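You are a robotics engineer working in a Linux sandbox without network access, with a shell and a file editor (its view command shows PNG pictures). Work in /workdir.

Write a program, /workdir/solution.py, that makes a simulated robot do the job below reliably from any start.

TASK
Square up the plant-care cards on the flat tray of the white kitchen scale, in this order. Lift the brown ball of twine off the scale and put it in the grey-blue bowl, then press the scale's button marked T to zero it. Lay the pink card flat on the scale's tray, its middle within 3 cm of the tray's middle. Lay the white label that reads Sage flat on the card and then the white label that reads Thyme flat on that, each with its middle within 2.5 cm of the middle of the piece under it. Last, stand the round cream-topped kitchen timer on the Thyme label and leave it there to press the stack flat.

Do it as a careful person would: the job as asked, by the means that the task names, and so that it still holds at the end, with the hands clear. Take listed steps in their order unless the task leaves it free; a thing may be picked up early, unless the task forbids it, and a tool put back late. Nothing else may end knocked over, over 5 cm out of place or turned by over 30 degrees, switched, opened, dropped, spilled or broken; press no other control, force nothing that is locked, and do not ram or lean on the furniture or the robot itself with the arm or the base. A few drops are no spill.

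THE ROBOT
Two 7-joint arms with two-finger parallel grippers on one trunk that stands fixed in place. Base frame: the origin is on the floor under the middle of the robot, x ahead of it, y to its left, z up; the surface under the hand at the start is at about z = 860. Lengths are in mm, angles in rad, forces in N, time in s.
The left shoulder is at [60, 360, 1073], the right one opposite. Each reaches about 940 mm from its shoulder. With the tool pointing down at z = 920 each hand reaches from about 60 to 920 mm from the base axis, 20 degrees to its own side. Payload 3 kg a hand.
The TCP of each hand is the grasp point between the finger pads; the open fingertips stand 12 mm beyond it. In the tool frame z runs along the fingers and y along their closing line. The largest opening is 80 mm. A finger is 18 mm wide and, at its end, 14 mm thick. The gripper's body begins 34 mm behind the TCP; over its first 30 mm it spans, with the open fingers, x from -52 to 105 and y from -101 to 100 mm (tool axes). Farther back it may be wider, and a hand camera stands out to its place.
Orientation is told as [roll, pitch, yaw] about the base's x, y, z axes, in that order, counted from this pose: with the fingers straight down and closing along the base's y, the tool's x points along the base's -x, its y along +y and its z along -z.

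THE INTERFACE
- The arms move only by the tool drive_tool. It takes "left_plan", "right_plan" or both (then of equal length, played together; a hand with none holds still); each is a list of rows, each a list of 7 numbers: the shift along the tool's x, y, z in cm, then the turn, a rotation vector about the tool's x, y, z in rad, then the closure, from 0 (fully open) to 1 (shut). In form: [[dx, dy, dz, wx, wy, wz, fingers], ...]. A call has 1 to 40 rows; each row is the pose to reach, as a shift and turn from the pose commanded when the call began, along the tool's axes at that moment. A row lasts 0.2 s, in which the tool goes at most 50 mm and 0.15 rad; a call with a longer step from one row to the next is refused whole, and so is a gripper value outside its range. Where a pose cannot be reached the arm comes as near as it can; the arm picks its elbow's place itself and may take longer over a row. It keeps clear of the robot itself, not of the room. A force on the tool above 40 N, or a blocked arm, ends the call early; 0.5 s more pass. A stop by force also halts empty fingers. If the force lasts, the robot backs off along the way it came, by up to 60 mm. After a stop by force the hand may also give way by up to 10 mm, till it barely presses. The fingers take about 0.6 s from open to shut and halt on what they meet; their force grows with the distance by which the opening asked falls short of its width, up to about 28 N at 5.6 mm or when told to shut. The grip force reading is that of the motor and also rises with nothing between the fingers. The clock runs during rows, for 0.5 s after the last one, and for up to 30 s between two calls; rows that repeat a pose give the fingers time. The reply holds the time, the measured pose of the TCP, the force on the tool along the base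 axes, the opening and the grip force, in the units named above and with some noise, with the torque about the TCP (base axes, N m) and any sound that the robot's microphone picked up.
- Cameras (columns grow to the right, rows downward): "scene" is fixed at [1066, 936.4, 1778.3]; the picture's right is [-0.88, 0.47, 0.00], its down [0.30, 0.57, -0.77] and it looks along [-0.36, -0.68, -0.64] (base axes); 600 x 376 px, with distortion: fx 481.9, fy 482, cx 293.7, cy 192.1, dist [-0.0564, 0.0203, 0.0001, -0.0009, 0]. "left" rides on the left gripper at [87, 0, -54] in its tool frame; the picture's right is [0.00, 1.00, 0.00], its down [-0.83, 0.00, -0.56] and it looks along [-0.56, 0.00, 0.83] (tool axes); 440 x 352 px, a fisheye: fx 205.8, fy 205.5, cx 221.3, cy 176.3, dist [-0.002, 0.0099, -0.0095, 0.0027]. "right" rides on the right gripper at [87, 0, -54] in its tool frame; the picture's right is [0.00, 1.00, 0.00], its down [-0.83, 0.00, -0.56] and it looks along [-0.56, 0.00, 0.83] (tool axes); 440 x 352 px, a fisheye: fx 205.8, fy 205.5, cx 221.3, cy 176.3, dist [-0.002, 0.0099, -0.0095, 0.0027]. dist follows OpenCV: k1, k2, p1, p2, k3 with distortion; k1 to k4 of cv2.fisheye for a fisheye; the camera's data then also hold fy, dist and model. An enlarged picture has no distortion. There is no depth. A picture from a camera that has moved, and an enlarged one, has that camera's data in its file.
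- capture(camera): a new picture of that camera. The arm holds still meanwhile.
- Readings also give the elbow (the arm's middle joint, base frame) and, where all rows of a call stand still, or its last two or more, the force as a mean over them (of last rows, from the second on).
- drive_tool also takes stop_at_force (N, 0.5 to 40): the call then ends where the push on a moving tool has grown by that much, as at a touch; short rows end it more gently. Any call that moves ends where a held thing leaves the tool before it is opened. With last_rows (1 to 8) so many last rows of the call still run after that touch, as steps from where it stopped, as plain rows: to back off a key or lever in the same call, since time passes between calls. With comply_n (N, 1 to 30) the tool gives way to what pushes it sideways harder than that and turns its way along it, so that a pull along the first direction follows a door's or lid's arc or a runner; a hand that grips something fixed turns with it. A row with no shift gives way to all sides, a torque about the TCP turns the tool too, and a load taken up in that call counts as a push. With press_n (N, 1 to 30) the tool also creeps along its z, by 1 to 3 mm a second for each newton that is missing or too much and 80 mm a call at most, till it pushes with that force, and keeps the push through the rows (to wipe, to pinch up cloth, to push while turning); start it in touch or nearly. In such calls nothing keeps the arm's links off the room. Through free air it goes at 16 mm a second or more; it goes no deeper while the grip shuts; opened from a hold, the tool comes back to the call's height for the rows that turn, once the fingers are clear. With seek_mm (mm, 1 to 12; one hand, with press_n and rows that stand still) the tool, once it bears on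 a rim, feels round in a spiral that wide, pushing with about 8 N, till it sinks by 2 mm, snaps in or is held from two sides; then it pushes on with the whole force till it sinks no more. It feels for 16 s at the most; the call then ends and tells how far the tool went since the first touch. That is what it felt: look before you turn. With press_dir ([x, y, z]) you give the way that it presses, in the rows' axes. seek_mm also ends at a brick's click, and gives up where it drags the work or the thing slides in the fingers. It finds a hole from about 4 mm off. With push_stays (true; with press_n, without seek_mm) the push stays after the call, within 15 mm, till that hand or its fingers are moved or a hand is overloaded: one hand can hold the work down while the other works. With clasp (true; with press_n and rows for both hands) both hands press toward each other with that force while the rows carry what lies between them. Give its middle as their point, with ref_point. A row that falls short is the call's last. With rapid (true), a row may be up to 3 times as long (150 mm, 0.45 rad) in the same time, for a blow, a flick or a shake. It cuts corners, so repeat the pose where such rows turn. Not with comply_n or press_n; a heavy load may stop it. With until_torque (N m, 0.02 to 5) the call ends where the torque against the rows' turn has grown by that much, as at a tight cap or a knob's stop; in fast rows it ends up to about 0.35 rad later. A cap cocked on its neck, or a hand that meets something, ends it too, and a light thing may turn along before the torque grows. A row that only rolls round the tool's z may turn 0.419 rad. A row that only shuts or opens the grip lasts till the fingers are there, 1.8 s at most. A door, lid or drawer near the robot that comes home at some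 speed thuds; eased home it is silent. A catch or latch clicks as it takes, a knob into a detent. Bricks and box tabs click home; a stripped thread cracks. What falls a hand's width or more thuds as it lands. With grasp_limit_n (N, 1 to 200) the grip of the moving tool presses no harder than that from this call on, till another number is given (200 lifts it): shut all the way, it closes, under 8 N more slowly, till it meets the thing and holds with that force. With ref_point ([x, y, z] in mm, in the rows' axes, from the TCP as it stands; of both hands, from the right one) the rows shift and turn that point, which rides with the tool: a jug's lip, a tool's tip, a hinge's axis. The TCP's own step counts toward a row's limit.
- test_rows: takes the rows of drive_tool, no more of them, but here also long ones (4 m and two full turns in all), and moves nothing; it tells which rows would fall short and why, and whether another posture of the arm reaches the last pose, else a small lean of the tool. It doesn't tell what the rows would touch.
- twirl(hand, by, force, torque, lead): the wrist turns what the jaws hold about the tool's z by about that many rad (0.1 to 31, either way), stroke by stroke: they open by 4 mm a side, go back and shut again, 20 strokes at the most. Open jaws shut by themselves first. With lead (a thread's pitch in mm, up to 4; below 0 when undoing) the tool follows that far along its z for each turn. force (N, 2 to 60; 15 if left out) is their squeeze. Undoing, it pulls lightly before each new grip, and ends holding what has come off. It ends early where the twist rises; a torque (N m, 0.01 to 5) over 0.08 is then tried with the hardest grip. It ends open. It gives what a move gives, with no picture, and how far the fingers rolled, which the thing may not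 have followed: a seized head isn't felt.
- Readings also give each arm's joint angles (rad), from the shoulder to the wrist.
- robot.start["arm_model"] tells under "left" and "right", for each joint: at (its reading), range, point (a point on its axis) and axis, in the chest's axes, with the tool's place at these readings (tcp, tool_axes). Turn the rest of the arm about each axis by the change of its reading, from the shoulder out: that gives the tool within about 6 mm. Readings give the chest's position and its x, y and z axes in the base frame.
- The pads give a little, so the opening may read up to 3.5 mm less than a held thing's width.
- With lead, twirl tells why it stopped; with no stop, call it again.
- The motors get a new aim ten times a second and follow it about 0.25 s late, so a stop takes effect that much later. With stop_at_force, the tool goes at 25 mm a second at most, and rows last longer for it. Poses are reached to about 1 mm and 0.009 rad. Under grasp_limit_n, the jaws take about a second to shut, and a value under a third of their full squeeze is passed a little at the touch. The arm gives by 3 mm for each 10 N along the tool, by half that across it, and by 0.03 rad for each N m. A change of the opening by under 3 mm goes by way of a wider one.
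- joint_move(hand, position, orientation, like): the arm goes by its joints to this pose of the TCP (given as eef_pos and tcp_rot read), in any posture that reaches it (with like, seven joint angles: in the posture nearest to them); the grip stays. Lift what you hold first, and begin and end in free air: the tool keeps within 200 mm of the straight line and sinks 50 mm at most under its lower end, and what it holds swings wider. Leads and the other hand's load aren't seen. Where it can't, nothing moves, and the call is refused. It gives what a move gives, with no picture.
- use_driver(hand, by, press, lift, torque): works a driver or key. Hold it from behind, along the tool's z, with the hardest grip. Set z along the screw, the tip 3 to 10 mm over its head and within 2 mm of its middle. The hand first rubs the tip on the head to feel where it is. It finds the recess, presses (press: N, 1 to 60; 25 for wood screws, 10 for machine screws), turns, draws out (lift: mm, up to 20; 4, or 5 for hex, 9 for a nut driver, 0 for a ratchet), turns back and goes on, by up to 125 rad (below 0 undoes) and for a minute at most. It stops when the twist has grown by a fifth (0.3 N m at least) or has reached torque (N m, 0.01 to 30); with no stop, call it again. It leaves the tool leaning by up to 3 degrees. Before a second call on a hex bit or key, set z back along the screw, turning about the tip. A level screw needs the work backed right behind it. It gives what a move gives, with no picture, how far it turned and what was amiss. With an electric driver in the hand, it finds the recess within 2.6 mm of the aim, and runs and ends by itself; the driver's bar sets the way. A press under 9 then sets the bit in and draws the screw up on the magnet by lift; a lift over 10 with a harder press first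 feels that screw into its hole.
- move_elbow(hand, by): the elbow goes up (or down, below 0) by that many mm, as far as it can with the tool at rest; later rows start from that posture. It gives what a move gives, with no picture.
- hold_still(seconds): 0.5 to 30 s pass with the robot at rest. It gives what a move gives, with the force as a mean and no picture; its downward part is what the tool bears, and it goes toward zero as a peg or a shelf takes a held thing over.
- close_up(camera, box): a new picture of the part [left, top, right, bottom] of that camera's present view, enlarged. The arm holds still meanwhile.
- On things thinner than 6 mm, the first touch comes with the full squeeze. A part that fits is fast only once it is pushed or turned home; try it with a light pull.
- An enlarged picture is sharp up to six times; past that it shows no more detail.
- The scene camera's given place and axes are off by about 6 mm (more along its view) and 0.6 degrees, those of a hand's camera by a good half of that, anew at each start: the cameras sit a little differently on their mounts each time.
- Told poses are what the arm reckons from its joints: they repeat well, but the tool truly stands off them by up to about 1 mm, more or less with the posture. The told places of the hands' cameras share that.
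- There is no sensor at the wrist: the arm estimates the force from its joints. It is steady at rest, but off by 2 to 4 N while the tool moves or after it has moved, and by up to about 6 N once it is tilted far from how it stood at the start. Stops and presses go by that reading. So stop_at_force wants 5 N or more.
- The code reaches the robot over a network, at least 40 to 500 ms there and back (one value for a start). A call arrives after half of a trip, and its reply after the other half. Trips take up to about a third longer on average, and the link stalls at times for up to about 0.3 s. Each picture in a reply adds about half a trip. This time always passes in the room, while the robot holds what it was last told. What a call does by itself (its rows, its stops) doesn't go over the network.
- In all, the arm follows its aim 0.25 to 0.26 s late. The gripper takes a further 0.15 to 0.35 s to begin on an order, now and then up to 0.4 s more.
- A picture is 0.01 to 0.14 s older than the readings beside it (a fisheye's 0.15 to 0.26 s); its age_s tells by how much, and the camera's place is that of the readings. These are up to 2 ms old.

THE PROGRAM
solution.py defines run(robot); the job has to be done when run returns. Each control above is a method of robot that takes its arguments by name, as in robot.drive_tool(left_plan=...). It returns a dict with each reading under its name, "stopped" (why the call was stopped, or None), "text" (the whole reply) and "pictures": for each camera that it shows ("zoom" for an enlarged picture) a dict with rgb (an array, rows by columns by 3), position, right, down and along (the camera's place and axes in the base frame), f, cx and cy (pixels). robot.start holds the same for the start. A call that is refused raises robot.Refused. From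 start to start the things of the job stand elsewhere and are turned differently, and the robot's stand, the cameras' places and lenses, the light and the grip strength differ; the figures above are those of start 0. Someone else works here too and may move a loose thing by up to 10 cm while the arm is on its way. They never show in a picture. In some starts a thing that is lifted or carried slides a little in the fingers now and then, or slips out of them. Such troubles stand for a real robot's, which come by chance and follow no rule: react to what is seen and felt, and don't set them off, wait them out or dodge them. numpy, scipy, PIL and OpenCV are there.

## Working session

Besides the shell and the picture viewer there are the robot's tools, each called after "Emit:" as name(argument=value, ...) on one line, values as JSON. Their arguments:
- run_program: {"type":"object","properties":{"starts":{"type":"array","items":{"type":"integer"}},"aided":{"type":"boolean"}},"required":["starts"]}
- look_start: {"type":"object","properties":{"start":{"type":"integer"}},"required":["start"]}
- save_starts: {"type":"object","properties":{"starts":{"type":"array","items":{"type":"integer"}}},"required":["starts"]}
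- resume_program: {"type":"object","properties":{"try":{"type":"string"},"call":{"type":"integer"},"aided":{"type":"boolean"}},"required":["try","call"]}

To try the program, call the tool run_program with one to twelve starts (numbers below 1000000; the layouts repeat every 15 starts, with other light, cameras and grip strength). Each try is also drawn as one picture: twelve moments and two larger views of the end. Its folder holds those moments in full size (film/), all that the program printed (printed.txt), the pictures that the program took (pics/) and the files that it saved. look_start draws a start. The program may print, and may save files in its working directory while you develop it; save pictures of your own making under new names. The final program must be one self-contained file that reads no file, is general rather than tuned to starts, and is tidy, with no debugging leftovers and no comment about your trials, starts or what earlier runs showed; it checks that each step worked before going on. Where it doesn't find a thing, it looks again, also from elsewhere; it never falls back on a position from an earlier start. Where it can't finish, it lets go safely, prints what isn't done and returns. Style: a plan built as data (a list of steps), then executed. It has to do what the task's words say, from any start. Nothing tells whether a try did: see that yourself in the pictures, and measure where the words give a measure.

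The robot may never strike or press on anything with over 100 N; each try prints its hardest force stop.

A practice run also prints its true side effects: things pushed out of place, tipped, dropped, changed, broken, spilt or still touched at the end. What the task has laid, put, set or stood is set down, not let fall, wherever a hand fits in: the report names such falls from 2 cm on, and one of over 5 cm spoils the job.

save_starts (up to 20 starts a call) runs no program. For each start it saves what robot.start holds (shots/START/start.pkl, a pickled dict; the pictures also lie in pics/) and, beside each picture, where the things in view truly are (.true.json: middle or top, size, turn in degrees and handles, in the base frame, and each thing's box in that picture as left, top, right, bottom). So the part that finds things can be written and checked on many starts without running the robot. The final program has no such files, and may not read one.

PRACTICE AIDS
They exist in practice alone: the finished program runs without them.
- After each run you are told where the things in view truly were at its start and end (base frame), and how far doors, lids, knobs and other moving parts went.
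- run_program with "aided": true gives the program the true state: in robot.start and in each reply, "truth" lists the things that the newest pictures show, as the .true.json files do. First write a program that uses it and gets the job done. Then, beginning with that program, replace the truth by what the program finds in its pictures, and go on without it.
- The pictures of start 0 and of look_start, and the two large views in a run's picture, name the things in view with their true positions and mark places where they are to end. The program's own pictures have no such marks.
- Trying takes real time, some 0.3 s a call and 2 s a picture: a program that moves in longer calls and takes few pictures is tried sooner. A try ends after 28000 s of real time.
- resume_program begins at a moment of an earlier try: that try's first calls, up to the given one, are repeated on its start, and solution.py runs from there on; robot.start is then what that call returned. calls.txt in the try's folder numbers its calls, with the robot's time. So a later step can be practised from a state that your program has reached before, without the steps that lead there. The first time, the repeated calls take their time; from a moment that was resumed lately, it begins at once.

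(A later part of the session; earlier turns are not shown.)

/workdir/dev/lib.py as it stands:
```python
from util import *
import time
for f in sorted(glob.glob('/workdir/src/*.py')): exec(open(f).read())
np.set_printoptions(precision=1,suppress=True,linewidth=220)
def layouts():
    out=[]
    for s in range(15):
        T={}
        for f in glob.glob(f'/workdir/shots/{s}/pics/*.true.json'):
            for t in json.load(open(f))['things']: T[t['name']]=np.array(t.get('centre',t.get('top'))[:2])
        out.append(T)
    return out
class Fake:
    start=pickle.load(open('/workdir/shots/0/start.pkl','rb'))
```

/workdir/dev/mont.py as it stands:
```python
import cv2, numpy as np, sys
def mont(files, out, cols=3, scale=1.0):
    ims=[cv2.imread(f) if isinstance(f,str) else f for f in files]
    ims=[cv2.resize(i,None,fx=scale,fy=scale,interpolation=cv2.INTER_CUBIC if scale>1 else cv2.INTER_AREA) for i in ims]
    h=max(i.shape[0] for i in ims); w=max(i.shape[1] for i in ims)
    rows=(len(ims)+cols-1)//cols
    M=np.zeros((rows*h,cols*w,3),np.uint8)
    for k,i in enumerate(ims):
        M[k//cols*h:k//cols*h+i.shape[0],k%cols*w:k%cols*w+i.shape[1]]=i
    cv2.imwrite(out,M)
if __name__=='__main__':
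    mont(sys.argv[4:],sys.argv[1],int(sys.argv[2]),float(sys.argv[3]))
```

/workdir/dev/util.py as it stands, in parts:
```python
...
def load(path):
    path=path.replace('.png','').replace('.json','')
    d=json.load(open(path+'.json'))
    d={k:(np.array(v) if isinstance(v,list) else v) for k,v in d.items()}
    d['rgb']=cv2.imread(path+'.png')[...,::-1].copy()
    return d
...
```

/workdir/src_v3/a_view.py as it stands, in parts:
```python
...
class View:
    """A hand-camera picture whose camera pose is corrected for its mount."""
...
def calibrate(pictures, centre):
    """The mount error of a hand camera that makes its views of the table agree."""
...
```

Emit:
run_program(starts=[124,125,126,127,128,129,130,131,132,133,134,135])

```text
start 124: the program ran to its end; ended at 464 s after 200 calls; force stops 0; side effects: none; picture: runs/029_start124/film.png
truly, at the start (base frame, mm): ball of twine middle [710.0, -110.0, 913.0], turned -90.0 degrees; soaking bowl middle [802.0, 122.0, 890.0], turned 1.0 degrees; kitchen scale tare button middle [604.0, -165.0, 879.0], slid to -0.0 (shut 0.0, open 2.0); index card middle [669.0, -347.0, 861.0], turned 0.0 degrees; kitchen scale pan top [708.0, -110.0, 878.0], turned -90.0 degrees; sage plant label middle [656.0, 98.0, 861.0], turned 0.0 degrees; thyme plant label middle [631.0, 424.0, 861.0], turned 0.0 degrees; kitchen timer middle [758.0, -244.0, 877.0], turned 11.0 degrees; dial middle [758.0, -244.0, 908.0], turned to 0.0 degrees (shut 0.0, open 355.0); kitchen scale middle [690.0, -110.0, 869.0], turned -90.0 degrees; mini pumpkin middle [911.0, -410.0, 893.0], turned -166.0 degrees; mini pumpkin middle [960.0, -240.0, 893.0], turned -27.0 degrees
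truly, at the end (base frame, mm): ball of twine middle [789.0, 126.0, 899.0], turned -72.0 degrees; soaking bowl middle [802.0, 122.0, 890.0], turned 1.0 degrees; kitchen scale tare button middle [604.0, -165.0, 879.0], slid to -0.0 (shut 0.0, open 2.0); index card middle [700.0, -110.0, 879.0], turned 0.0 degrees; kitchen scale pan top [708.0, -110.0, 878.0], turned -90.0 degrees; sage plant label middle [701.0, -110.0, 880.0], turned 79.0 degrees; thyme plant label middle [704.0, -110.0, 882.0], turned 79.0 degrees; kitchen timer middle [696.0, -108.0, 900.0], turned 11.0 degrees; dial middle [696.0, -108.0, 931.0], turned to 0.0 degrees (shut 0.0, open 355.0); kitchen scale middle [690.0, -110.0, 869.0], turned -90.0 degrees
truly, parts that move: kitchen scale tare button slides from 0 (shut) to 2 (open) mm: -0 at the start, -0 to 1.6 on the way, -0 at the end; dial turns from 0 (shut) to 355 (open) degrees: 0 at the start, 0 to 0 on the way, 0 at the end; wire vine sprig turns from 0 (shut) to 80 (open) degrees: 0 at the start, 0 to 0 on the way, 0 at the end; wire vine sprig turns from 0 (shut) to 80 (open) degrees: 0 at the start, 0 to 0 on the way, 0 at the end; wire vine sprig turns from 0 (shut) to 80 (open) degrees: 0 at the start, 0 to 0 on the way, 0 at the end; wire vine sprig turns from 0 (shut) to 80 (open) degrees: 0 at the start, 0 to 0 on the way, 0 at the end; wire vine sprig turns from 0 (shut) to 80 (open) degrees: 0 at the start, 0 to 0 on the way, 0 at the end; wire vine sprig turns from 0 (shut) to 80 (open) degrees: 0 at the start, 0 to 0 on the way, 0 at the end
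Done: look over the table
Done: put the ball of twine in the bowl
Done: press T to zero the scale
Done: lay the card on the tray
Done: lay the Sage label on the card
Done: lay the Thyme label on the Sage label
Done: stand the timer on the Thyme label

start 125: the program ran to its end; ended at 396 s after 192 calls; force stops 0; side effects: none; picture: runs/029_start125/film.png
truly, at the start (base frame, mm): ball of twine middle [660.0, -60.0, 913.0], turned -90.0 degrees; soaking bowl middle [696.0, 177.0, 890.0], turned 16.0 degrees; kitchen scale tare button middle [554.0, -115.0, 879.0], slid to -0.0 (shut 0.0, open 2.0); index card middle [583.0, -267.0, 861.0], turned 0.0 degrees; kitchen scale pan top [658.0, -60.0, 878.0], turned -90.0 degrees; sage plant label middle [560.0, 121.0, 861.0], turned 0.0 degrees; thyme plant label middle [642.0, 455.0, 861.0], turned 0.0 degrees; kitchen timer middle [709.0, -266.0, 877.0], turned 146.0 degrees; dial middle [709.0, -266.0, 908.0], turned to 0.0 degrees (shut 0.0, open 355.0); kitchen scale middle [640.0, -60.0, 869.0], turned -90.0 degrees
truly, at the end (base frame, mm): ball of twine middle [686.0, 181.0, 899.0], turned -71.0 degrees; soaking bowl middle [696.0, 177.0, 890.0], turned 16.0 degrees; kitchen scale tare button middle [554.0, -115.0, 879.0], slid to -0.0 (shut 0.0, open 2.0); index card middle [655.0, -60.0, 879.0], turned 1.0 degrees; kitchen scale pan top [658.0, -60.0, 878.0], turned -90.0 degrees; sage plant label middle [654.0, -60.0, 880.0], turned -88.0 degrees; thyme plant label middle [655.0, -60.0, 882.0], turned -88.0 degrees; kitchen timer middle [670.0, -61.0, 900.0], turned 145.0 degrees; dial middle [670.0, -61.0, 931.0], turned to 0.1 degrees (shut 0.0, open 355.0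); mini pumpkin middle [861.0, -360.0, 893.0], turned -166.0 degrees; kitchen scale middle [640.0, -60.0, 869.0], turned -90.0 degrees
truly, parts that move: kitchen scale tare button slides from 0 (shut) to 2 (open) mm: -0 at the start, -0 to 1.5 on the way, -0 at the end; dial turns from 0 (shut) to 355 (open) degrees: 0 at the start, 0 to 0.1 on the way, 0.1 at the end; wire vine sprig turns from 0 (shut) to 80 (open) degrees: 0 at the start, 0 to 0 on the way, 0 at the end; wire vine sprig turns from 0 (shut) to 80 (open) degrees: 0 at the start, 0 to 0 on the way, 0 at the end; wire vine sprig turns from 0 (shut) to 80 (open) degrees: 0 at the start, 0 to 0 on the way, 0 at the end; wire vine sprig turns from 0 (shut) to 80 (open) degrees: 0 at the start, 0 to 0 on the way, 0 at the end; wire vine sprig turns from 0 (shut) to 80 (open) degrees: 0 at the start, 0 to 0 on the way, 0 at the end; wire vine sprig turns from 0 (shut) to 80 (open) degrees: 0 at the start, 0 to 0 on the way, 0 at the end
Done: look over the table
Done: put the ball of twine in the bowl
Done: press T to zero the scale
Done: lay the card on the tray
Done: lay the Sage label on the card
Done: lay the Thyme label on the Sage label
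Done: stand the timer on the Thyme label

start 126: the program ran to its end; ended at 443 s after 216 calls; force stops 0; side effects: none; picture: runs/029_start126/film.png
truly, at the start (base frame, mm): ball of twine middle [660.0, -60.0, 913.0], turned -90.0 degrees; soaking bowl middle [777.0, 158.0, 890.0], turned -8.0 degrees; kitchen scale tare button middle [554.0, -115.0, 879.0], slid to -0.0 (shut 0.0, open 2.0); index card middle [617.0, -260.0, 861.0], turned 0.0 degrees; kitchen scale pan top [658.0, -60.0, 878.0], turned -90.0 degrees; sage plant label middle [565.0, 198.0, 861.0], turned 0.0 degrees; thyme plant label middle [711.0, 375.0, 861.0], turned 0.0 degrees; kitchen timer middle [742.0, -310.0, 877.0], turned 46.0 degrees; kitchen scale middle [640.0, -60.0, 869.0], turned -90.0 degrees; dial middle [742.0, -310.0, 908.0], turned to 0.0 degrees (shut 0.0, open 355.0)
truly, at the end (base frame, mm): ball of twine middle [766.0, 161.0, 899.0], turned -75.0 degrees; soaking bowl middle [777.0, 158.0, 890.0], turned -8.0 degrees; kitchen scale tare button middle [554.0, -115.0, 879.0], slid to -0.0 (shut 0.0, open 2.0); index card middle [652.0, -59.0, 879.0], turned -2.0 degrees; kitchen scale pan top [658.0, -60.0, 878.0], turned -90.0 degrees; sage plant label middle [651.0, -59.0, 880.0], turned 89.0 degrees; thyme plant label middle [652.0, -60.0, 882.0], turned 89.0 degrees; kitchen timer middle [644.0, -60.0, 900.0], turned 46.0 degrees; dial middle [644.0, -60.0, 931.0], turned to 0.0 degrees (shut 0.0, open 355.0); mini pumpkin middle [861.0, -360.0, 893.0], turned -166.0 degrees; kitchen scale middle [640.0, -60.0, 869.0], turned -90.0 degrees
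truly, parts that move: kitchen scale tare button slides from 0 (shut) to 2 (open) mm: -0 at the start, -0 to 1.5 on the way, -0 at the end; dial turns from 0 (shut) to 355 (open) degrees: 0 at the start, 0 to 0 on the way, 0 at the end; wire vine sprig turns from 0 (shut) to 80 (open) degrees: 0 at the start, 0 to 0 on the way, 0 at the end; wire vine sprig turns from 0 (shut) to 80 (open) degrees: 0 at the start, 0 to 0 on the way, 0 at the end; wire vine sprig turns from 0 (shut) to 80 (open) degrees: 0 at the start, 0 to 0 on the way, 0 at the end; wire vine sprig turns from 0 (shut) to 80 (open) degrees: 0 at the start, 0 to 0 on the way, 0 at the end; wire vine sprig turns from 0 (shut) to 80 (open) degrees: 0 at the start, 0 to 0 on the way, 0 at the end; wire vine sprig turns from 0 (shut) to 80 (open) degrees: 0 at the start, 0 to 0 on the way, 0 at the end
Done: look over the table
Done: put the ball of twine in the bowl
Done: press T to zero the scale
Done: lay the card on the tray
While trying to lay the Sage label on the card: the fingers missed the Sage label
Done: lay the Sage label on the card
Done: lay the Thyme label on the Sage label
Done: stand the timer on the Thyme label

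start 127: the program ran to its end; ended at 598 s after 284 calls; force stops 0; side effects: timer tipped; picture: runs/029_start127/film.png
truly, at the start (base frame, mm): ball of twine middle [710.0, -60.0, 913.0], turned -90.0 degrees; soaking bowl middle [764.0, 165.0, 890.0], turned 148.0 degrees; kitchen scale tare button middle [604.0, -115.0, 879.0], slid to -0.0 (shut 0.0, open 2.0); index card middle [673.0, -292.0, 861.0], turned 0.0 degrees; kitchen scale pan top [708.0, -60.0, 878.0], turned -90.0 degrees; sage plant label middle [616.0, 239.0, 861.0], turned 0.0 degrees; thyme plant label middle [699.0, 457.0, 861.0], turned 0.0 degrees; kitchen timer middle [802.0, -217.0, 877.0], turned 34.0 degrees; kitchen scale middle [690.0, -60.0, 869.0], turned -90.0 degrees; dial middle [802.0, -217.0, 908.0], turned to 0.0 degrees (shut 0.0, open 355.0)
truly, at the end (base frame, mm): ball of twine middle [754.0, 168.0, 899.0], turned -73.0 degrees; soaking bowl middle [764.0, 165.0, 890.0], turned 148.0 degrees; kitchen scale tare button middle [604.0, -115.0, 879.0], slid to -0.0 (shut 0.0, open 2.0); index card middle [706.0, -60.0, 879.0], turned 4.0 degrees; kitchen scale pan top [708.0, -60.0, 878.0], turned -90.0 degrees; sage plant label middle [705.0, -58.0, 880.0], turned -86.0 degrees; thyme plant label middle [707.0, -58.0, 882.0], turned -86.0 degrees; kitchen timer middle [779.0, -210.0, 891.0], turned 6.0 degrees; dial middle [782.0, -241.0, 891.0], turned to 0.0 degrees (shut 0.0, open 355.0); kitchen scale middle [690.0, -60.0, 869.0], turned -90.0 degrees
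truly, parts that move: kitchen scale tare button slides from 0 (shut) to 2 (open) mm: -0 at the start, -0 to 2 on the way, -0 at the end; dial turns from 0 (shut) to 355 (open) degrees: 0 at the start, 0 to 0 on the way, 0 at the end; wire vine sprig turns from 0 (shut) to 80 (open) degrees: 0 at the start, 0 to 0 on the way, 0 at the end; wire vine sprig turns from 0 (shut) to 80 (open) degrees: 0 at the start, 0 to 0 on the way, 0 at the end; wire vine sprig turns from 0 (shut) to 80 (open) degrees: 0 at the start, 0 to 0 on the way, 0 at the end; wire vine sprig turns from 0 (shut) to 80 (open) degrees: 0 at the start, 0 to 0 on the way, 0 at the end; wire vine sprig turns from 0 (shut) to 80 (open) degrees: 0 at the start, 0 to 0 on the way, 0 at the end; wire vine sprig turns from 0 (shut) to 80 (open) degrees: 0 at the start, 0 to 0 on the way, 0 at the end
Done: look over the table
Done: put the ball of twine in the bowl
Done: press T to zero the scale
Done: lay the card on the tray
Done: lay the Sage label on the card
Done: lay the Thyme label on the Sage label
While trying to stand the timer on the Thyme label: the timer slipped out of the fingers
Giving up: the timer cannot be found
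Not done: stand the timer on the Thyme label

start 128: the program ran to its end; ended at 477 s after 203 calls; force stops 0; side effects: none; picture: runs/029_start128/film.png
truly, at the start (base frame, mm): ball of twine middle [760.0, -60.0, 913.0], turned -90.0 degrees; soaking bowl middle [776.0, 278.0, 890.0], turned -89.0 degrees; kitchen scale tare button middle [654.0, -115.0, 879.0], slid to -0.0 (shut 0.0, open 2.0); index card middle [739.0, -311.0, 861.0], turned 0.0 degrees; kitchen scale pan top [758.0, -60.0, 878.0], turned -90.0 degrees; sage plant label middle [690.0, 120.0, 861.0], turned 0.0 degrees; thyme plant label middle [757.0, 454.0, 861.0], turned 0.0 degrees; kitchen timer middle [773.0, -210.0, 877.0], turned 39.0 degrees; kitchen scale middle [740.0, -60.0, 869.0], turned -90.0 degrees; dial middle [773.0, -210.0, 908.0], turned to 0.0 degrees (shut 0.0, open 355.0)
truly, at the end (base frame, mm): ball of twine middle [759.0, 281.0, 899.0], turned -65.0 degrees; soaking bowl middle [776.0, 278.0, 890.0], turned -89.0 degrees; kitchen scale tare button middle [654.0, -115.0, 879.0], slid to -0.0 (shut 0.0, open 2.0); index card middle [761.0, -61.0, 879.0], turned -4.0 degrees; kitchen scale pan top [758.0, -60.0, 878.0], turned -90.0 degrees; sage plant label middle [760.0, -61.0, 880.0], turned -94.0 degrees; thyme plant label middle [762.0, -62.0, 882.0], turned -94.0 degrees; kitchen timer middle [776.0, -62.0, 900.0], turned 39.0 degrees
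truly, parts that move: kitchen scale tare button slides from 0 (shut) to 2 (open) mm: -0 at the start, -0 to 1.5 on the way, -0 at the end; dial turns from 0 (shut) to 355 (open) degrees: 0 at the start, 0 to 0 on the way, 0 at the end; wire vine sprig turns from 0 (shut) to 80 (open) degrees: 0 at the start, 0 to 0 on the way, 0 at the end; wire vine sprig turns from 0 (shut) to 80 (open) degrees: 0 at the start, 0 to 0 on the way, 0 at the end; wire vine sprig turns from 0 (shut) to 80 (open) degrees: 0 at the start, 0 to 0 on the way, 0 at the end; wire vine sprig turns from 0 (shut) to 80 (open) degrees: 0 at the start, 0 to 0 on the way, 0 at the end; wire vine sprig turns from 0 (shut) to 80 (open) degrees: 0 at the start, 0 to 0 on the way, 0 at the end; wire vine sprig turns from 0 (shut) to 80 (open) degrees: 0 at the start, 0 to 0 on the way, 0 at the end
Done: look over the table
Done: put the ball of twine in the bowl
Done: press T to zero the scale
Done: lay the card on the tray
Done: lay the Sage label on the card
Done: lay the Thyme label on the Sage label
Done: stand the timer on the Thyme label

start 129: the program ran to its end; ended at 415 s after 187 calls; force stops 0; side effects: none; picture: runs/029_start129/film.png
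truly, at the start (base frame, mm): ball of twine middle [660.0, -110.0, 913.0], turned -90.0 degrees; soaking bowl middle [727.0, 144.0, 890.0], turned -103.0 degrees; kitchen scale tare button middle [554.0, -165.0, 879.0], slid to -0.0 (shut 0.0, open 2.0); index card middle [584.0, -248.0, 861.0], turned 0.0 degrees; kitchen scale pan top [658.0, -110.0, 878.0], turned -90.0 degrees; sage plant label middle [545.0, 61.0, 861.0], turned 0.0 degrees; thyme plant label middle [596.0, 347.0, 861.0], turned 0.0 degrees; kitchen timer middle [741.0, -372.0, 877.0], turned -46.0 degrees; kitchen scale middle [640.0, -110.0, 869.0], turned -90.0 degrees; dial middle [741.0, -372.0, 908.0], turned to 0.0 degrees (shut 0.0, open 355.0)
truly, at the end (base frame, mm): ball of twine middle [717.0, 148.0, 899.0], turned -69.0 degrees; soaking bowl middle [727.0, 144.0, 890.0], turned -103.0 degrees; kitchen scale tare button middle [554.0, -165.0, 879.0], slid to -0.0 (shut 0.0, open 2.0); index card middle [654.0, -110.0, 879.0], turned -1.0 degrees; kitchen scale pan top [658.0, -110.0, 878.0], turned -90.0 degrees; sage plant label middle [656.0, -110.0, 880.0], turned 89.0 degrees; thyme plant label middle [658.0, -110.0, 882.0], turned 89.0 degrees; kitchen timer middle [646.0, -110.0, 900.0], turned -45.0 degrees; dial middle [646.0, -110.0, 931.0], turned to 0.1 degrees (shut 0.0, open 355.0); kitchen scale middle [640.0, -110.0, 869.0], turned -90.0 degrees; mini pumpkin middle [861.0, -410.0, 893.0], turned -166.0 degrees
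truly, parts that move: kitchen scale tare button slides from 0 (shut) to 2 (open) mm: -0 at the start, -0 to 2 on the way, -0 at the end; dial turns from 0 (shut) to 355 (open) degrees: 0 at the start, 0 to 0.1 on the way, 0.1 at the end; wire vine sprig turns from 0 (shut) to 80 (open) degrees: 0 at the start, 0 to 0 on the way, 0 at the end; wire vine sprig turns from 0 (shut) to 80 (open) degrees: 0 at the start, 0 to 0 on the way, 0 at the end; wire vine sprig turns from 0 (shut) to 80 (open) degrees: 0 at the start, 0 to 0 on the way, 0 at the end; wire vine sprig turns from 0 (shut) to 80 (open) degrees: 0 at the start, 0 to 0 on the way, 0 at the end; wire vine sprig turns from 0 (shut) to 80 (open) degrees: 0 at the start, 0 to 0 on the way, 0 at the end; wire vine sprig turns from 0 (shut) to 80 (open) degrees: 0 at the start, 0 to 0 on the way, 0 at the end
Done: look over the table
Done: put the ball of twine in the bowl
Done: press T to zero the scale
Done: lay the card on the tray
Done: lay the Sage label on the card
Done: lay the Thyme label on the Sage label
Done: stand the timer on the Thyme label

start 130: the program ran to its end; ended at 508 s after 251 calls; force stops 0; side effects: none; picture: runs/029_start130/film.png
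truly, at the start (base frame, mm): ball of twine middle [710.0, -60.0, 913.0], turned -90.0 degrees; soaking bowl middle [779.0, 245.0, 890.0], turned -39.0 degrees; kitchen scale tare button middle [604.0, -115.0, 879.0], slid to -0.0 (shut 0.0, open 2.0); index card middle [653.0, -319.0, 861.0], turned 0.0 degrees; kitchen scale pan top [708.0, -60.0, 878.0], turned -90.0 degrees; sage plant label middle [622.0, 97.0, 861.0], turned 0.0 degrees; thyme plant label middle [619.0, 372.0, 861.0], turned 0.0 degrees; kitchen timer middle [806.0, -238.0, 877.0], turned 22.0 degrees; dial middle [806.0, -238.0, 908.0], turned to 0.0 degrees (shut 0.0, open 355.0); kitchen scale middle [690.0, -60.0, 869.0], turned -90.0 degrees; mini pumpkin middle [960.0, -190.0, 893.0], turned -27.0 degrees; mini pumpkin middle [911.0, -360.0, 893.0], turned -166.0 degrees
truly, at the end (base frame, mm): ball of twine middle [769.0, 245.0, 899.0], turned -71.0 degrees; soaking bowl middle [779.0, 245.0, 890.0], turned -39.0 degrees; kitchen scale tare button middle [604.0, -115.0, 879.0], slid to -0.0 (shut 0.0, open 2.0); index card middle [708.0, -60.0, 879.0], turned -1.0 degrees; kitchen scale pan top [708.0, -60.0, 878.0], turned -90.0 degrees; sage plant label middle [708.0, -59.0, 880.0], turned 89.0 degrees; thyme plant label middle [709.0, -59.0, 882.0], turned 89.0 degrees; kitchen timer middle [701.0, -60.0, 900.0], turned 23.0 degrees; dial middle [701.0, -60.0, 931.0], turned to 0.0 degrees (shut 0.0, open 355.0); kitchen scale middle [690.0, -60.0, 869.0], turned -90.0 degrees
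truly, parts that move: kitchen scale tare button slides from 0 (shut) to 2 (open) mm: -0 at the start, -0 to 1.4 on the way, -0 at the end; dial turns from 0 (shut) to 355 (open) degrees: 0 at the start, 0 to 0 on the way, 0 at the end; wire vine sprig turns from 0 (shut) to 80 (open) degrees: 0 at the start, 0 to 0 on the way, 0 at the end; wire vine sprig turns from 0 (shut) to 80 (open) degrees: 0 at the start, 0 to 0 on the way, 0 at the end; wire vine sprig turns from 0 (shut) to 80 (open) degrees: 0 at the start, 0 to 0 on the way, 0 at the end; wire vine sprig turns from 0 (shut) to 80 (open) degrees: 0 at the start, 0 to 0 on the way, 0 at the end; wire vine sprig turns from 0 (shut) to 80 (open) degrees: 0 at the start, 0 to 0 on the way, 0 at the end; wire vine sprig turns from 0 (shut) to 80 (open) degrees: 0 at the start, 0 to 0 on the way, 0 at the end
Done: look over the table
Done: put the ball of twine in the bowl
Done: press T to zero the scale
Done: lay the card on the tray
Done: lay the Sage label on the card
Done: lay the Thyme label on the Sage label
While trying to stand the timer on the Thyme label: the fingers missed the timer
While trying to stand the timer on the Thyme label: the timer slipped out of the fingers
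Done: stand the timer on the Thyme label

start 131: the program ran to its end; ended at 437 s after 205 calls; force stops 0; side effects: none; picture: runs/029_start131/film.png
truly, at the start (base frame, mm): ball of twine middle [710.0, -60.0, 913.0], turned -90.0 degrees; soaking bowl middle [818.0, 180.0, 890.0], turned 165.0 degrees; kitchen scale tare button middle [604.0, -115.0, 879.0], slid to -0.0 (shut 0.0, open 2.0); index card middle [700.0, -196.0, 861.0], turned 0.0 degrees; kitchen scale pan top [708.0, -60.0, 878.0], turned -90.0 degrees; sage plant label middle [625.0, 102.0, 861.0], turned 0.0 degrees; thyme plant label middle [624.0, 270.0, 861.0], turned 0.0 degrees; kitchen timer middle [831.0, -219.0, 877.0], turned -29.0 degrees; dial middle [831.0, -219.0, 908.0], turned to 0.0 degrees (shut 0.0, open 355.0); kitchen scale middle [690.0, -60.0, 869.0], turned -90.0 degrees
truly, at the end (base frame, mm): ball of twine middle [810.0, 183.0, 900.0], turned -77.0 degrees; soaking bowl middle [818.0, 180.0, 890.0], turned 165.0 degrees; kitchen scale tare button middle [604.0, -115.0, 879.0], slid to -0.0 (shut 0.0, open 2.0); index card middle [703.0, -61.0, 879.0], turned 0.0 degrees; kitchen scale pan top [708.0, -60.0, 878.0], turned -90.0 degrees; sage plant label middle [702.0, -61.0, 880.0], turned 91.0 degrees; thyme plant label middle [703.0, -62.0, 882.0], turned 91.0 degrees; kitchen timer middle [695.0, -63.0, 900.0], turned -29.0 degrees; dial middle [695.0, -63.0, 931.0], turned to 0.0 degrees (shut 0.0, open 355.0); kitchen scale middle [690.0, -60.0, 869.0], turned -90.0 degrees
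truly, parts that move: kitchen scale tare button slides from 0 (shut) to 2 (open) mm: -0 at the start, -0 to 2 on the way, -0 at the end; dial turns from 0 (shut) to 355 (open) degrees: 0 at the start, 0 to 0 on the way, 0 at the end; wire vine sprig turns from 0 (shut) to 80 (open) degrees: 0 at the start, 0 to 0 on the way, 0 at the end; wire vine sprig turns from 0 (shut) to 80 (open) degrees: 0 at the start, 0 to 0 on the way, 0 at the end; wire vine sprig turns from 0 (shut) to 80 (open) degrees: 0 at the start, 0 to 0 on the way, 0 at the end; wire vine sprig turns from 0 (shut) to 80 (open) degrees: 0 at the start, 0 to 0 on the way, 0 at the end; wire vine sprig turns from 0 (shut) to 80 (open) degrees: 0 at the start, 0 to 0 on the way, 0 at the end; wire vine sprig turns from 0 (shut) to 80 (open) degrees: 0 at the start, 0 to 0 on the way, 0 at the end
Done: look over the table
While trying to put the ball of twine in the bowl: the ball slipped out of the fingers
Done: put the ball of twine in the bowl
Done: press T to zero the scale
Done: lay the card on the tray
Done: lay the Sage label on the card
Done: lay the Thyme label on the Sage label
Done: stand the timer on the Thyme label

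start 132: the program ran to its end; ended at 474 s after 228 calls; force stops 0; side effects: none; picture: runs/029_start132/film.png
truly, at the start (base frame, mm): ball of twine middle [760.0, -10.0, 913.0], turned -90.0 degrees; soaking bowl middle [840.0, 180.0, 890.0], turned -90.0 degrees; kitchen scale tare button middle [654.0, -65.0, 879.0], slid to -0.0 (shut 0.0, open 2.0); index card middle [721.0, -177.0, 861.0], turned 0.0 degrees; kitchen scale pan top [758.0, -10.0, 878.0], turned -90.0 degrees; sage plant label middle [699.0, 289.0, 861.0], turned 0.0 degrees; thyme plant label middle [768.0, 379.0, 861.0], turned 0.0 degrees; kitchen timer middle [872.0, -172.0, 877.0], turned 135.0 degrees; kitchen scale middle [740.0, -10.0, 869.0], turned -90.0 degrees; dial middle [872.0, -172.0, 908.0], turned to 0.0 degrees (shut 0.0, open 355.0)
truly, at the end (base frame, mm): ball of twine middle [831.0, 183.0, 899.0], turned -75.0 degrees; soaking bowl middle [840.0, 180.0, 890.0], turned -90.0 degrees; kitchen scale tare button middle [654.0, -65.0, 879.0], slid to -0.0 (shut 0.0, open 2.0); index card middle [752.0, -9.0, 879.0], turned 0.0 degrees; kitchen scale pan top [758.0, -10.0, 878.0], turned -90.0 degrees; sage plant label middle [750.0, -9.0, 880.0], turned 90.0 degrees; thyme plant label middle [750.0, -9.0, 882.0], turned 90.0 degrees; kitchen timer middle [743.0, -9.0, 900.0], turned 135.0 degrees
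truly, parts that move: kitchen scale tare button slides from 0 (shut) to 2 (open) mm: -0 at the start, -0 to 1.5 on the way, -0 at the end; dial turns from 0 (shut) to 355 (open) degrees: 0 at the start, 0 to 0 on the way, 0 at the end; wire vine sprig turns from 0 (shut) to 80 (open) degrees: 0 at the start, 0 to 0 on the way, 0 at the end; wire vine sprig turns from 0 (shut) to 80 (open) degrees: 0 at the start, 0 to 0 on the way, 0 at the end; wire vine sprig turns from 0 (shut) to 80 (open) degrees: 0 at the start, 0 to 0 on the way, 0 at the end; wire vine sprig turns from 0 (shut) to 80 (open) degrees: 0 at the start, 0 to 0 on the way, 0 at the end; wire vine sprig turns from 0 (shut) to 80 (open) degrees: 0 at the start, 0 to 0 on the way, 0 at the end; wire vine sprig turns from 0 (shut) to 80 (open) degrees: 0 at the start, 0 to 0 on the way, 0 at the end
Done: look over the table
Done: put the ball of twine in the bowl
Done: press T to zero the scale
Done: lay the card on the tray
Done: lay the Sage label on the card
Done: lay the Thyme label on the Sage label
Done: stand the timer on the Thyme label

start 133: the program ran to its end; ended at 426 s after 186 calls; force stops 0; side effects: none; picture: runs/029_start133/film.png
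truly, at the start (base frame, mm): ball of twine middle [710.0, -110.0, 913.0], turned -90.0 degrees; soaking bowl middle [798.0, 192.0, 890.0], turned -80.0 degrees; kitchen scale tare button middle [604.0, -165.0, 879.0], slid to -0.0 (shut 0.0, open 2.0); index card middle [635.0, -374.0, 861.0], turned 0.0 degrees; kitchen scale pan top [708.0, -110.0, 878.0], turned -90.0 degrees; sage plant label middle [598.0, 151.0, 861.0], turned 0.0 degrees; thyme plant label middle [622.0, 428.0, 861.0], turned 0.0 degrees; kitchen timer middle [767.0, -331.0, 877.0], turned -105.0 degrees; dial middle [767.0, -331.0, 908.0], turned to 0.0 degrees (shut 0.0, open 355.0); kitchen scale middle [690.0, -110.0, 869.0], turned -90.0 degrees; mini pumpkin middle [960.0, -240.0, 893.0], turned -27.0 degrees; mini pumpkin middle [911.0, -410.0, 893.0], turned -166.0 degrees
truly, at the end (base frame, mm): ball of twine middle [788.0, 195.0, 899.0], turned -67.0 degrees; soaking bowl middle [798.0, 192.0, 890.0], turned -80.0 degrees; kitchen scale tare button middle [604.0, -165.0, 879.0], slid to -0.0 (shut 0.0, open 2.0); index card middle [702.0, -108.0, 879.0], turned 1.0 degrees; kitchen scale pan top [708.0, -110.0, 878.0], turned -90.0 degrees; sage plant label middle [703.0, -109.0, 880.0], turned 91.0 degrees; thyme plant label middle [705.0, -108.0, 882.0], turned 91.0 degrees; kitchen timer middle [698.0, -108.0, 900.0], turned -105.0 degrees; dial middle [698.0, -108.0, 931.0], turned to 0.0 degrees (shut 0.0, open 355.0); kitchen scale middle [690.0, -110.0, 869.0], turned -90.0 degrees
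truly, parts that move: kitchen scale tare button slides from 0 (shut) to 2 (open) mm: -0 at the start, -0 to 2 on the way, -0 at the end; dial turns from 0 (shut) to 355 (open) degrees: 0 at the start, 0 to 0 on the way, 0 at the end; wire vine sprig turns from 0 (shut) to 80 (open) degrees: 0 at the start, 0 to 0 on the way, 0 at the end; wire vine sprig turns from 0 (shut) to 80 (open) degrees: 0 at the start, 0 to 0 on the way, 0 at the end; wire vine sprig turns from 0 (shut) to 80 (open) degrees: 0 at the start, 0 to 0 on the way, 0 at the end; wire vine sprig turns from 0 (shut) to 80 (open) degrees: 0 at the start, 0 to 0 on the way, 0 at the end; wire vine sprig turns from 0 (shut) to 80 (open) degrees: 0 at the start, 0 to 0 on the way, 0 at the end; wire vine sprig turns from 0 (shut) to 80 (open) degrees: 0 at the start, 0 to 0 on the way, 0 at the end
Done: look over the table
Done: put the ball of twine in the bowl
Done: press T to zero the scale
Done: lay the card on the tray
Done: lay the Sage label on the card
Done: lay the Thyme label on the Sage label
Done: stand the timer on the Thyme label

start 134: the program ran to its end; ended at 539 s after 230 calls; force stops 0; side effects: none; picture: runs/029_start134/film.png
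truly, at the start (base frame, mm): ball of twine middle [660.0, -110.0, 913.0], turned -90.0 degrees; soaking bowl middle [745.0, 188.0, 890.0], turned -119.0 degrees; kitchen scale tare button middle [554.0, -165.0, 879.0], slid to -0.0 (shut 0.0, open 2.0); index card middle [627.0, -342.0, 861.0], turned 0.0 degrees; kitchen scale pan top [658.0, -110.0, 878.0], turned -90.0 degrees; sage plant label middle [590.0, 70.0, 861.0], turned 0.0 degrees; thyme plant label middle [564.0, 206.0, 861.0], turned 0.0 degrees; kitchen timer middle [755.0, -372.0, 877.0], turned 126.0 degrees; kitchen scale middle [640.0, -110.0, 869.0], turned -90.0 degrees; dial middle [755.0, -372.0, 908.0], turned to 0.0 degrees (shut 0.0, open 355.0); mini pumpkin middle [910.0, -240.0, 893.0], turned -27.0 degrees; mini pumpkin middle [861.0, -410.0, 893.0], turned -166.0 degrees
truly, at the end (base frame, mm): ball of twine middle [736.0, 192.0, 899.0], turned -66.0 degrees; soaking bowl middle [745.0, 188.0, 890.0], turned -119.0 degrees; kitchen scale tare button middle [554.0, -165.0, 879.0], slid to -0.0 (shut 0.0, open 2.0); index card middle [656.0, -111.0, 879.0], turned -1.0 degrees; kitchen scale pan top [658.0, -110.0, 878.0], turned -90.0 degrees; sage plant label middle [657.0, -109.0, 880.0], turned 90.0 degrees; thyme plant label middle [657.0, -111.0, 882.0], turned 77.0 degrees; kitchen timer middle [648.0, -109.0, 900.0], turned 129.0 degrees; dial middle [648.0, -109.0, 931.0], turned to 1.4 degrees (shut 0.0, open 355.0); kitchen scale middle [640.0, -110.0, 869.0], turned -90.0 degrees; mini pumpkin middle [861.0, -410.0, 893.0], turned -166.0 degrees
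truly, parts that move: kitchen scale tare button slides from 0 (shut) to 2 (open) mm: -0 at the start, -0 to 1.5 on the way, -0 at the end; dial turns from 0 (shut) to 355 (open) degrees: 0 at the start, 0 to 2.6 on the way, 1.4 at the end; wire vine sprig turns from 0 (shut) to 80 (open) degrees: 0 at the start, 0 to 0 on the way, 0 at the end; wire vine sprig turns from 0 (shut) to 80 (open) degrees: 0 at the start, 0 to 0 on the way, 0 at the end; wire vine sprig turns from 0 (shut) to 80 (open) degrees: 0 at the start, 0 to 0 on the way, 0 at the end; wire vine sprig turns from 0 (shut) to 80 (open) degrees: 0 at the start, 0 to 0 on the way, 0 at the end; wire vine sprig turns from 0 (shut) to 80 (open) degrees: 0 at the start, 0 to 0 on the way, 0 at the end; wire vine sprig turns from 0 (shut) to 80 (open) degrees: 0 at the start, 0 to 0 on the way, 0 at the end
Done: look over the table
Done: put the ball of twine in the bowl
Done: press T to zero the scale
Done: lay the card on the tray
Done: lay the Sage label on the card
Done: lay the Thyme label on the Sage label
Done: stand the timer on the Thyme label

start 135: the program ran to its end; ended at 430 s after 216 calls; force stops 0; side effects: none; picture: runs/029_start135/film.png
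truly, at the start (base frame, mm): ball of twine middle [710.0, -60.0, 913.0], turned -90.0 degrees; soaking bowl middle [805.0, 149.0, 890.0], turned -165.0 degrees; kitchen scale tare button middle [604.0, -115.0, 879.0], slid to -0.0 (shut 0.0, open 2.0); index card middle [695.0, -253.0, 861.0], turned 0.0 degrees; kitchen scale pan top [708.0, -60.0, 878.0], turned -90.0 degrees; sage plant label middle [605.0, 100.0, 861.0], turned 0.0 degrees; thyme plant label middle [691.0, 334.0, 861.0], turned 0.0 degrees; kitchen timer middle [809.0, -301.0, 877.0], turned 170.0 degrees; kitchen scale middle [690.0, -60.0, 869.0], turned -90.0 degrees; dial middle [809.0, -301.0, 908.0], turned to 0.0 degrees (shut 0.0, open 355.0)
truly, at the end (base frame, mm): ball of twine middle [796.0, 153.0, 899.0], turned -119.0 degrees; soaking bowl middle [805.0, 149.0, 890.0], turned -165.0 degrees; kitchen scale tare button middle [604.0, -115.0, 879.0], slid to -0.0 (shut 0.0, open 2.0); index card middle [707.0, -60.0, 879.0], turned 12.0 degrees; kitchen scale pan top [708.0, -60.0, 878.0], turned -90.0 degrees; sage plant label middle [709.0, -60.0, 880.0], turned 103.0 degrees; thyme plant label middle [711.0, -60.0, 882.0], turned 103.0 degrees; kitchen timer middle [703.0, -64.0, 900.0], turned 169.0 degrees; dial middle [703.0, -64.0, 931.0], turned to 0.0 degrees (shut 0.0, open 355.0); kitchen scale middle [690.0, -60.0, 869.0], turned -90.0 degrees
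truly, parts that move: kitchen scale tare button slides from 0 (shut) to 2 (open) mm: -0 at the start, -0 to 2 on the way, -0 at the end; dial turns from 0 (shut) to 355 (open) degrees: 0 at the start, 0 to 0 on the way, 0 at the end; wire vine sprig turns from 0 (shut) to 80 (open) degrees: 0 at the start, 0 to 0 on the way, 0 at the end; wire vine sprig turns from 0 (shut) to 80 (open) degrees: 0 at the start, 0 to 0 on the way, 0 at the end; wire vine sprig turns from 0 (shut) to 80 (open) degrees: 0 at the start, 0 to 0 on the way, 0 at the end; wire vine sprig turns from 0 (shut) to 80 (open) degrees: 0 at the start, 0 to 0 on the way, 0 at the end; wire vine sprig turns from 0 (shut) to 80 (open) degrees: 0 at the start, 0 to 0 on the way, 0 at the end; wire vine sprig turns from 0 (shut) to 80 (open) degrees: 0 at the start, 0 to 0 on the way, 0 at the end
Done: look over the table
While trying to put the ball of twine in the bowl: the ball is no longer where it was
Done: put the ball of twine in the bowl
Done: press T to zero the scale
Done: lay the card on the tray
Done: lay the Sage label on the card
Done: lay the Thyme label on the Sage label
Done: stand the timer on the Thyme label
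```

View /workdir/runs/029_start127/film.png

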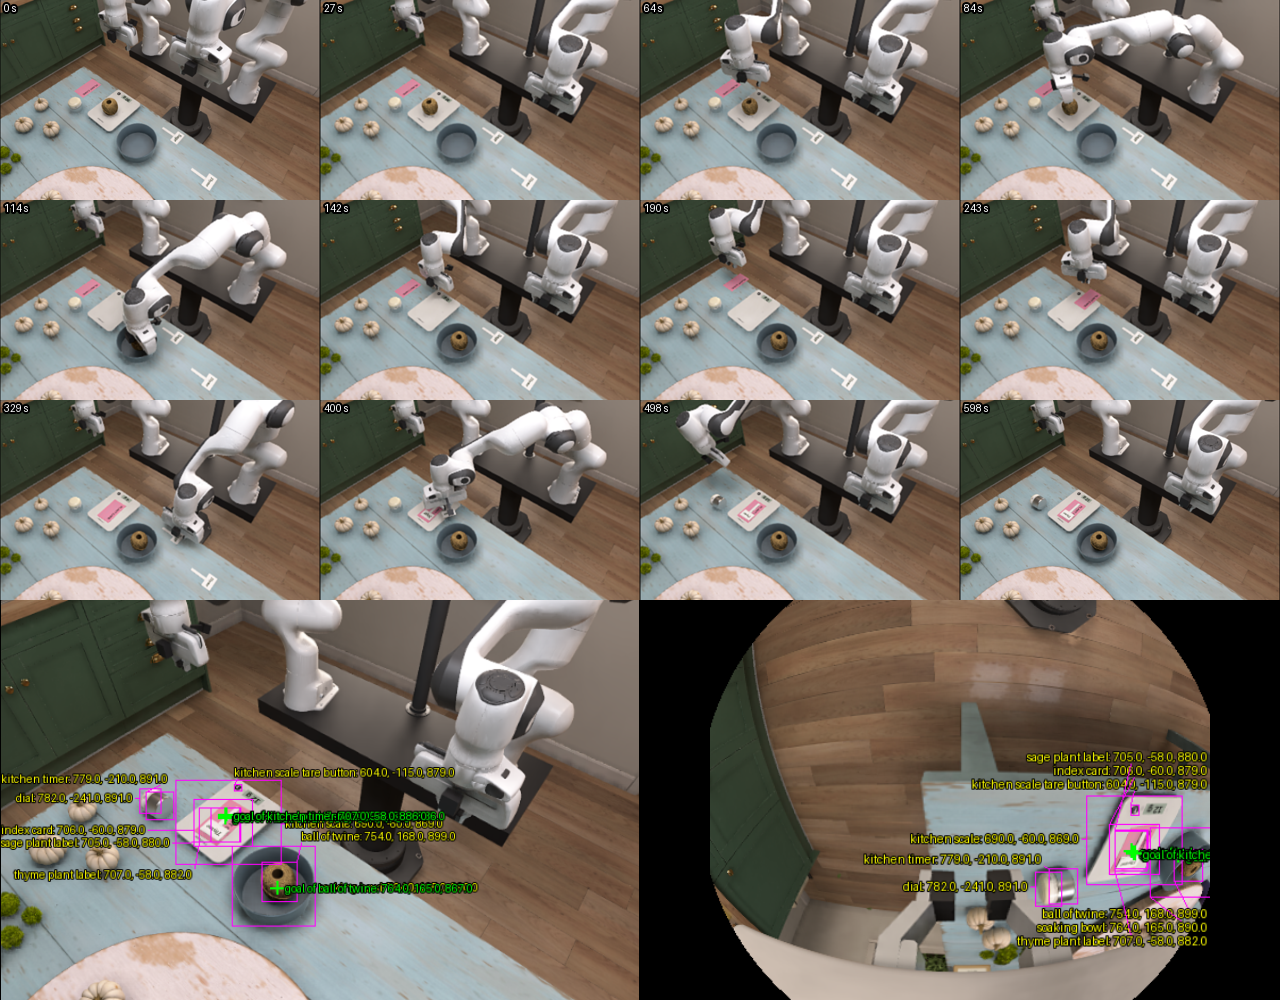

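```bash
cd /workdir && cp -r src src_v4; sed -n 160,215p runs/029_start127/calls.txt | tr '\n' ';'; ls runs/029_start127/pics | grep png | tail -62 | tr '\n' ' '; cat dev/drop.py dev/d1.py; ls runs/029_start127
```

```text
160 356.6 s capture;161 357.0 s close_up;162 360.7 s drive_tool;163 361.0 s capture;164 361.4 s close_up;165 365.1 s drive_tool;166 365.4 s capture;167 365.8 s close_up;168 371.9 s drive_tool;169 373.7 s drive_tool;170 376.6 s drive_tool;171 377.8 s drive_tool;172 379.2 s drive_tool;173 382.2 s drive_tool;174 391.0 s drive_tool;175 399.8 s drive_tool;176 404.2 s drive_tool;177 405.4 s drive_tool;178 406.6 s drive_tool;179 407.7 s drive_tool;180 411.1 s drive_tool;181 412.3 s drive_tool;182 414.3 s drive_tool;183 416.1 s drive_tool;184 422.1 s drive_tool;185 422.3 s capture;186 422.7 s close_up;187 427.5 s drive_tool;188 431.1 s drive_tool;189 431.4 s capture;190 431.8 s close_up;191 434.2 s drive_tool;192 435.4 s drive_tool;193 435.6 s capture;194 439.4 s drive_tool;195 441.6 s drive_tool;196 446.8 s drive_tool;197 448.8 s drive_tool;198 449.9 s drive_tool;199 451.9 s drive_tool;200 452.2 s capture;201 452.6 s close_up;202 455.7 s drive_tool;203 456.0 s capture;204 456.4 s close_up;205 459.3 s drive_tool;206 461.7 s drive_tool;207 462.0 s capture;208 465.3 s drive_tool;209 465.6 s capture;210 470.5 s drive_tool;211 470.8 s capture;212 474.1 s drive_tool;213 474.4 s capture;214 476.9 s drive_tool;215 477.2 s capture;165_zoom.png 167_right.png 168_zoom.png 172_left.png 173_zoom.png 192_left.png 193_zoom.png 195_left.png 196_zoom.png 198_left.png 199_zoom.png 220_left.png 221_zoom.png 224_right.png 225_zoom.png 228_right.png 236_right.png 237_zoom.png 239_right.png 240_zoom.png 243_left.png 245_left.png 248_left.png 250_left.png 252_left.png 254_left.png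 257_right.png 259_right.png 261_right.png 264_right.png 266_right.png 268_right.png 270_right.png 271_zoom.png 273_right.png 274_zoom.png 276_right.png 277_zoom.png 279_right.png 280_zoom.png 284_left.png 286_left.png 288_left.png 290_left.png 292_left.png 294_left.png 297_right.png 300_right.png 302_right.png 304_right.png 306_right.png 308_right.png 310_right.png 311_zoom.png 313_right.png 314_zoom.png 317_right.png 318_zoom.png 320_right.png 321_zoom.png 323_right.png 324_zoom.png 
# stress test: lets the load fall at a chosen share of its first carries
import zlib
_rng=np.random.default_rng(zlib.crc32(b'x'))
_carry=Arm.carry; _drops={}
def carry(self,waypoints):
    name=self.load.name
    if _drops.get(name,0)<DROPS.get(name,0):
        _drops[name]=_drops.get(name,0)+1
        poses=[self.pose]
        for w in waypoints: poses+=between(poses[-1],w,8,0.06)
        k=WHERE(name,poses,_job)
        if k>1: self.drive(poses[1:k])
        w=self.reading('finger_gap'); rest=(poses[k:]+[poses[-1]]*9)[:7]
        rows=self.rows(rest)
        for r in rows[:3]: r[6]=max(0,1-(w+9)/80)
        self.reply=self.robot.drive_tool(**{self.hand+'_plan':rows}); log('DROP',name,'at',poses[k][0],'gap now',self.reading('finger_gap'))
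        self.robot.hold_still(seconds=1)
        for t in self.robot.capture(camera='scene')['truth']:
            if name.split()[0].lower() in t['name'] and 'button' not in t['name']: log('   TRUTH',t['name'],t.get('centre'),'tilt',t.get('tilt'),'yaw',t.get('yaw'))
        if self.reading('finger_gap')<self.load.narrowest:
            self.load=None; raise Trouble(f'the {name} slipped out of the fingers')
        log('still held'); waypoints=poses[k+6:] or poses[-1:]
    _carry(self,waypoints)
Arm.carry=carry
_init=Job.__init__
def init(self,robot):
    global _job,_rng
    _init(self,robot); _job=self; _rng=np.random.default_rng(zlib.crc32(robot.start['pictures']['scene']['rgb'].tobytes()))
Job.__init__=init
DROPS={'ball':1,'timer':1}
def WHERE(name,poses,job):
    sc=job.known['scale']; out=np.array([np.max(np.abs(sc.to_local(p[0][:2]))-[110,85]) for p in poses])
    if name=='ball':
        ok=[k for k,p in enumerate(poses) if out[k]>-45 and apart(p[0],job.known['bowl'].xy)>110] or [8]
    else: ok=[k for k in range(len(poses)) if 0<out[k]<55] or [5]
    return max(1,int(_rng.choice(ok)))
def fake(job): job.known['Thyme']=Pose(job.known['scale'].to_base(TRAY_MIDDLE),0,TRAY); job.recheck=lambda n: n!='Thyme' and Scene.recheck(job,n); job.zeroed=True
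STACK_TOP['Thyme']=TRAY
PLAN[2:6]=[Step('fake',fake,Job.is_zeroed)]
calls.txt
film
film.png
pics
printed.txt
solution.py
```

```bash
cd /workdir/dev && cat util.py; cat > l1.py <<'E'
from lib import *
d='/workdir/runs/029_start127'
rights=[f for f in sorted(glob.glob(d+'/pics/*_right.png')) if not f.endswith('000_right.png')]
m=calibrate([load(f) for f in rights[:6]],(680,-240))
ims=[]
for n in ('225_zoom','237_zoom','240_zoom','271_zoom','274_zoom','277_zoom','280_zoom','311_zoom'):
    v=View(load(f'{d}/pics/{n}.png'),m)
    ims.append(cv2.resize(np.ascontiguousarray(v.rgb[...,::-1]).astype(np.uint8),(300,280)))
mont(ims,'m109.png',4,1)
E
python3 l1.py; ls ../runs | grep '^019'; grep -h -A3 "DROP timer" ../runs/019*/log.txt | grep -i "truth kitchen timer"
```

```text
import json,glob,pickle,sys,os
sys.path.insert(0,'/workdir/dev')
from base import *
from mont import mont
def load(path):
    path=path.replace('.png','').replace('.json','')
    d=json.load(open(path+'.json'))
    d={k:(np.array(v) if isinstance(v,list) else v) for k,v in d.items()}
    d['rgb']=cv2.imread(path+'.png')[...,::-1].copy()
    return d
def top(pic,c,half,z,res=0.5):
    a=np.arange(-half,half,res)
    X,Y=np.meshgrid(c[0]-a,c[1]-a,indexing='ij')
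    uv=project(pic,np.stack([X,Y,np.full_like(X,z)],-1)).astype(np.float32)
    return cv2.remap(pic['rgb'],uv[...,0],uv[...,1],cv2.INTER_CUBIC)
def grid(im,c,half,res,step=10):
    im=im.copy()
    for k in np.arange(-(half//step)*step,half,step):
        i=int((half+k)/res); col=(255,0,0) if k==0 else (0,0,0)
        o=im.copy(); cv2.line(o,(i,0),(i,9999),col,1); cv2.line(o,(0,i),(9999,i),col,1); im=cv2.addWeighted(im,.7,o,.3,0)
    return im
019_start45
019_start46
019_start47
019_start49
019_start50
019_start51
019_start53
019_start57
   TRUTH kitchen timer [730.0, -199.0, 891.0] tilt 89 yaw 172.0
   TRUTH kitchen timer [773.0, -146.0, 877.0] tilt 0 yaw -126.0
   TRUTH kitchen timer [718.0, -146.0, 877.0] tilt 0 yaw 173.0
   TRUTH kitchen timer [677.0, -220.0, 891.0] tilt 90 yaw -180.0
   TRUTH kitchen timer [707.0, -197.0, 877.0] tilt 0 yaw 46.0
   TRUTH kitchen timer [785.0, -231.0, 891.0] tilt 90 yaw 21.0
   TRUTH kitchen timer [833.0, -170.0, 877.0] tilt 0 yaw 128.0
```

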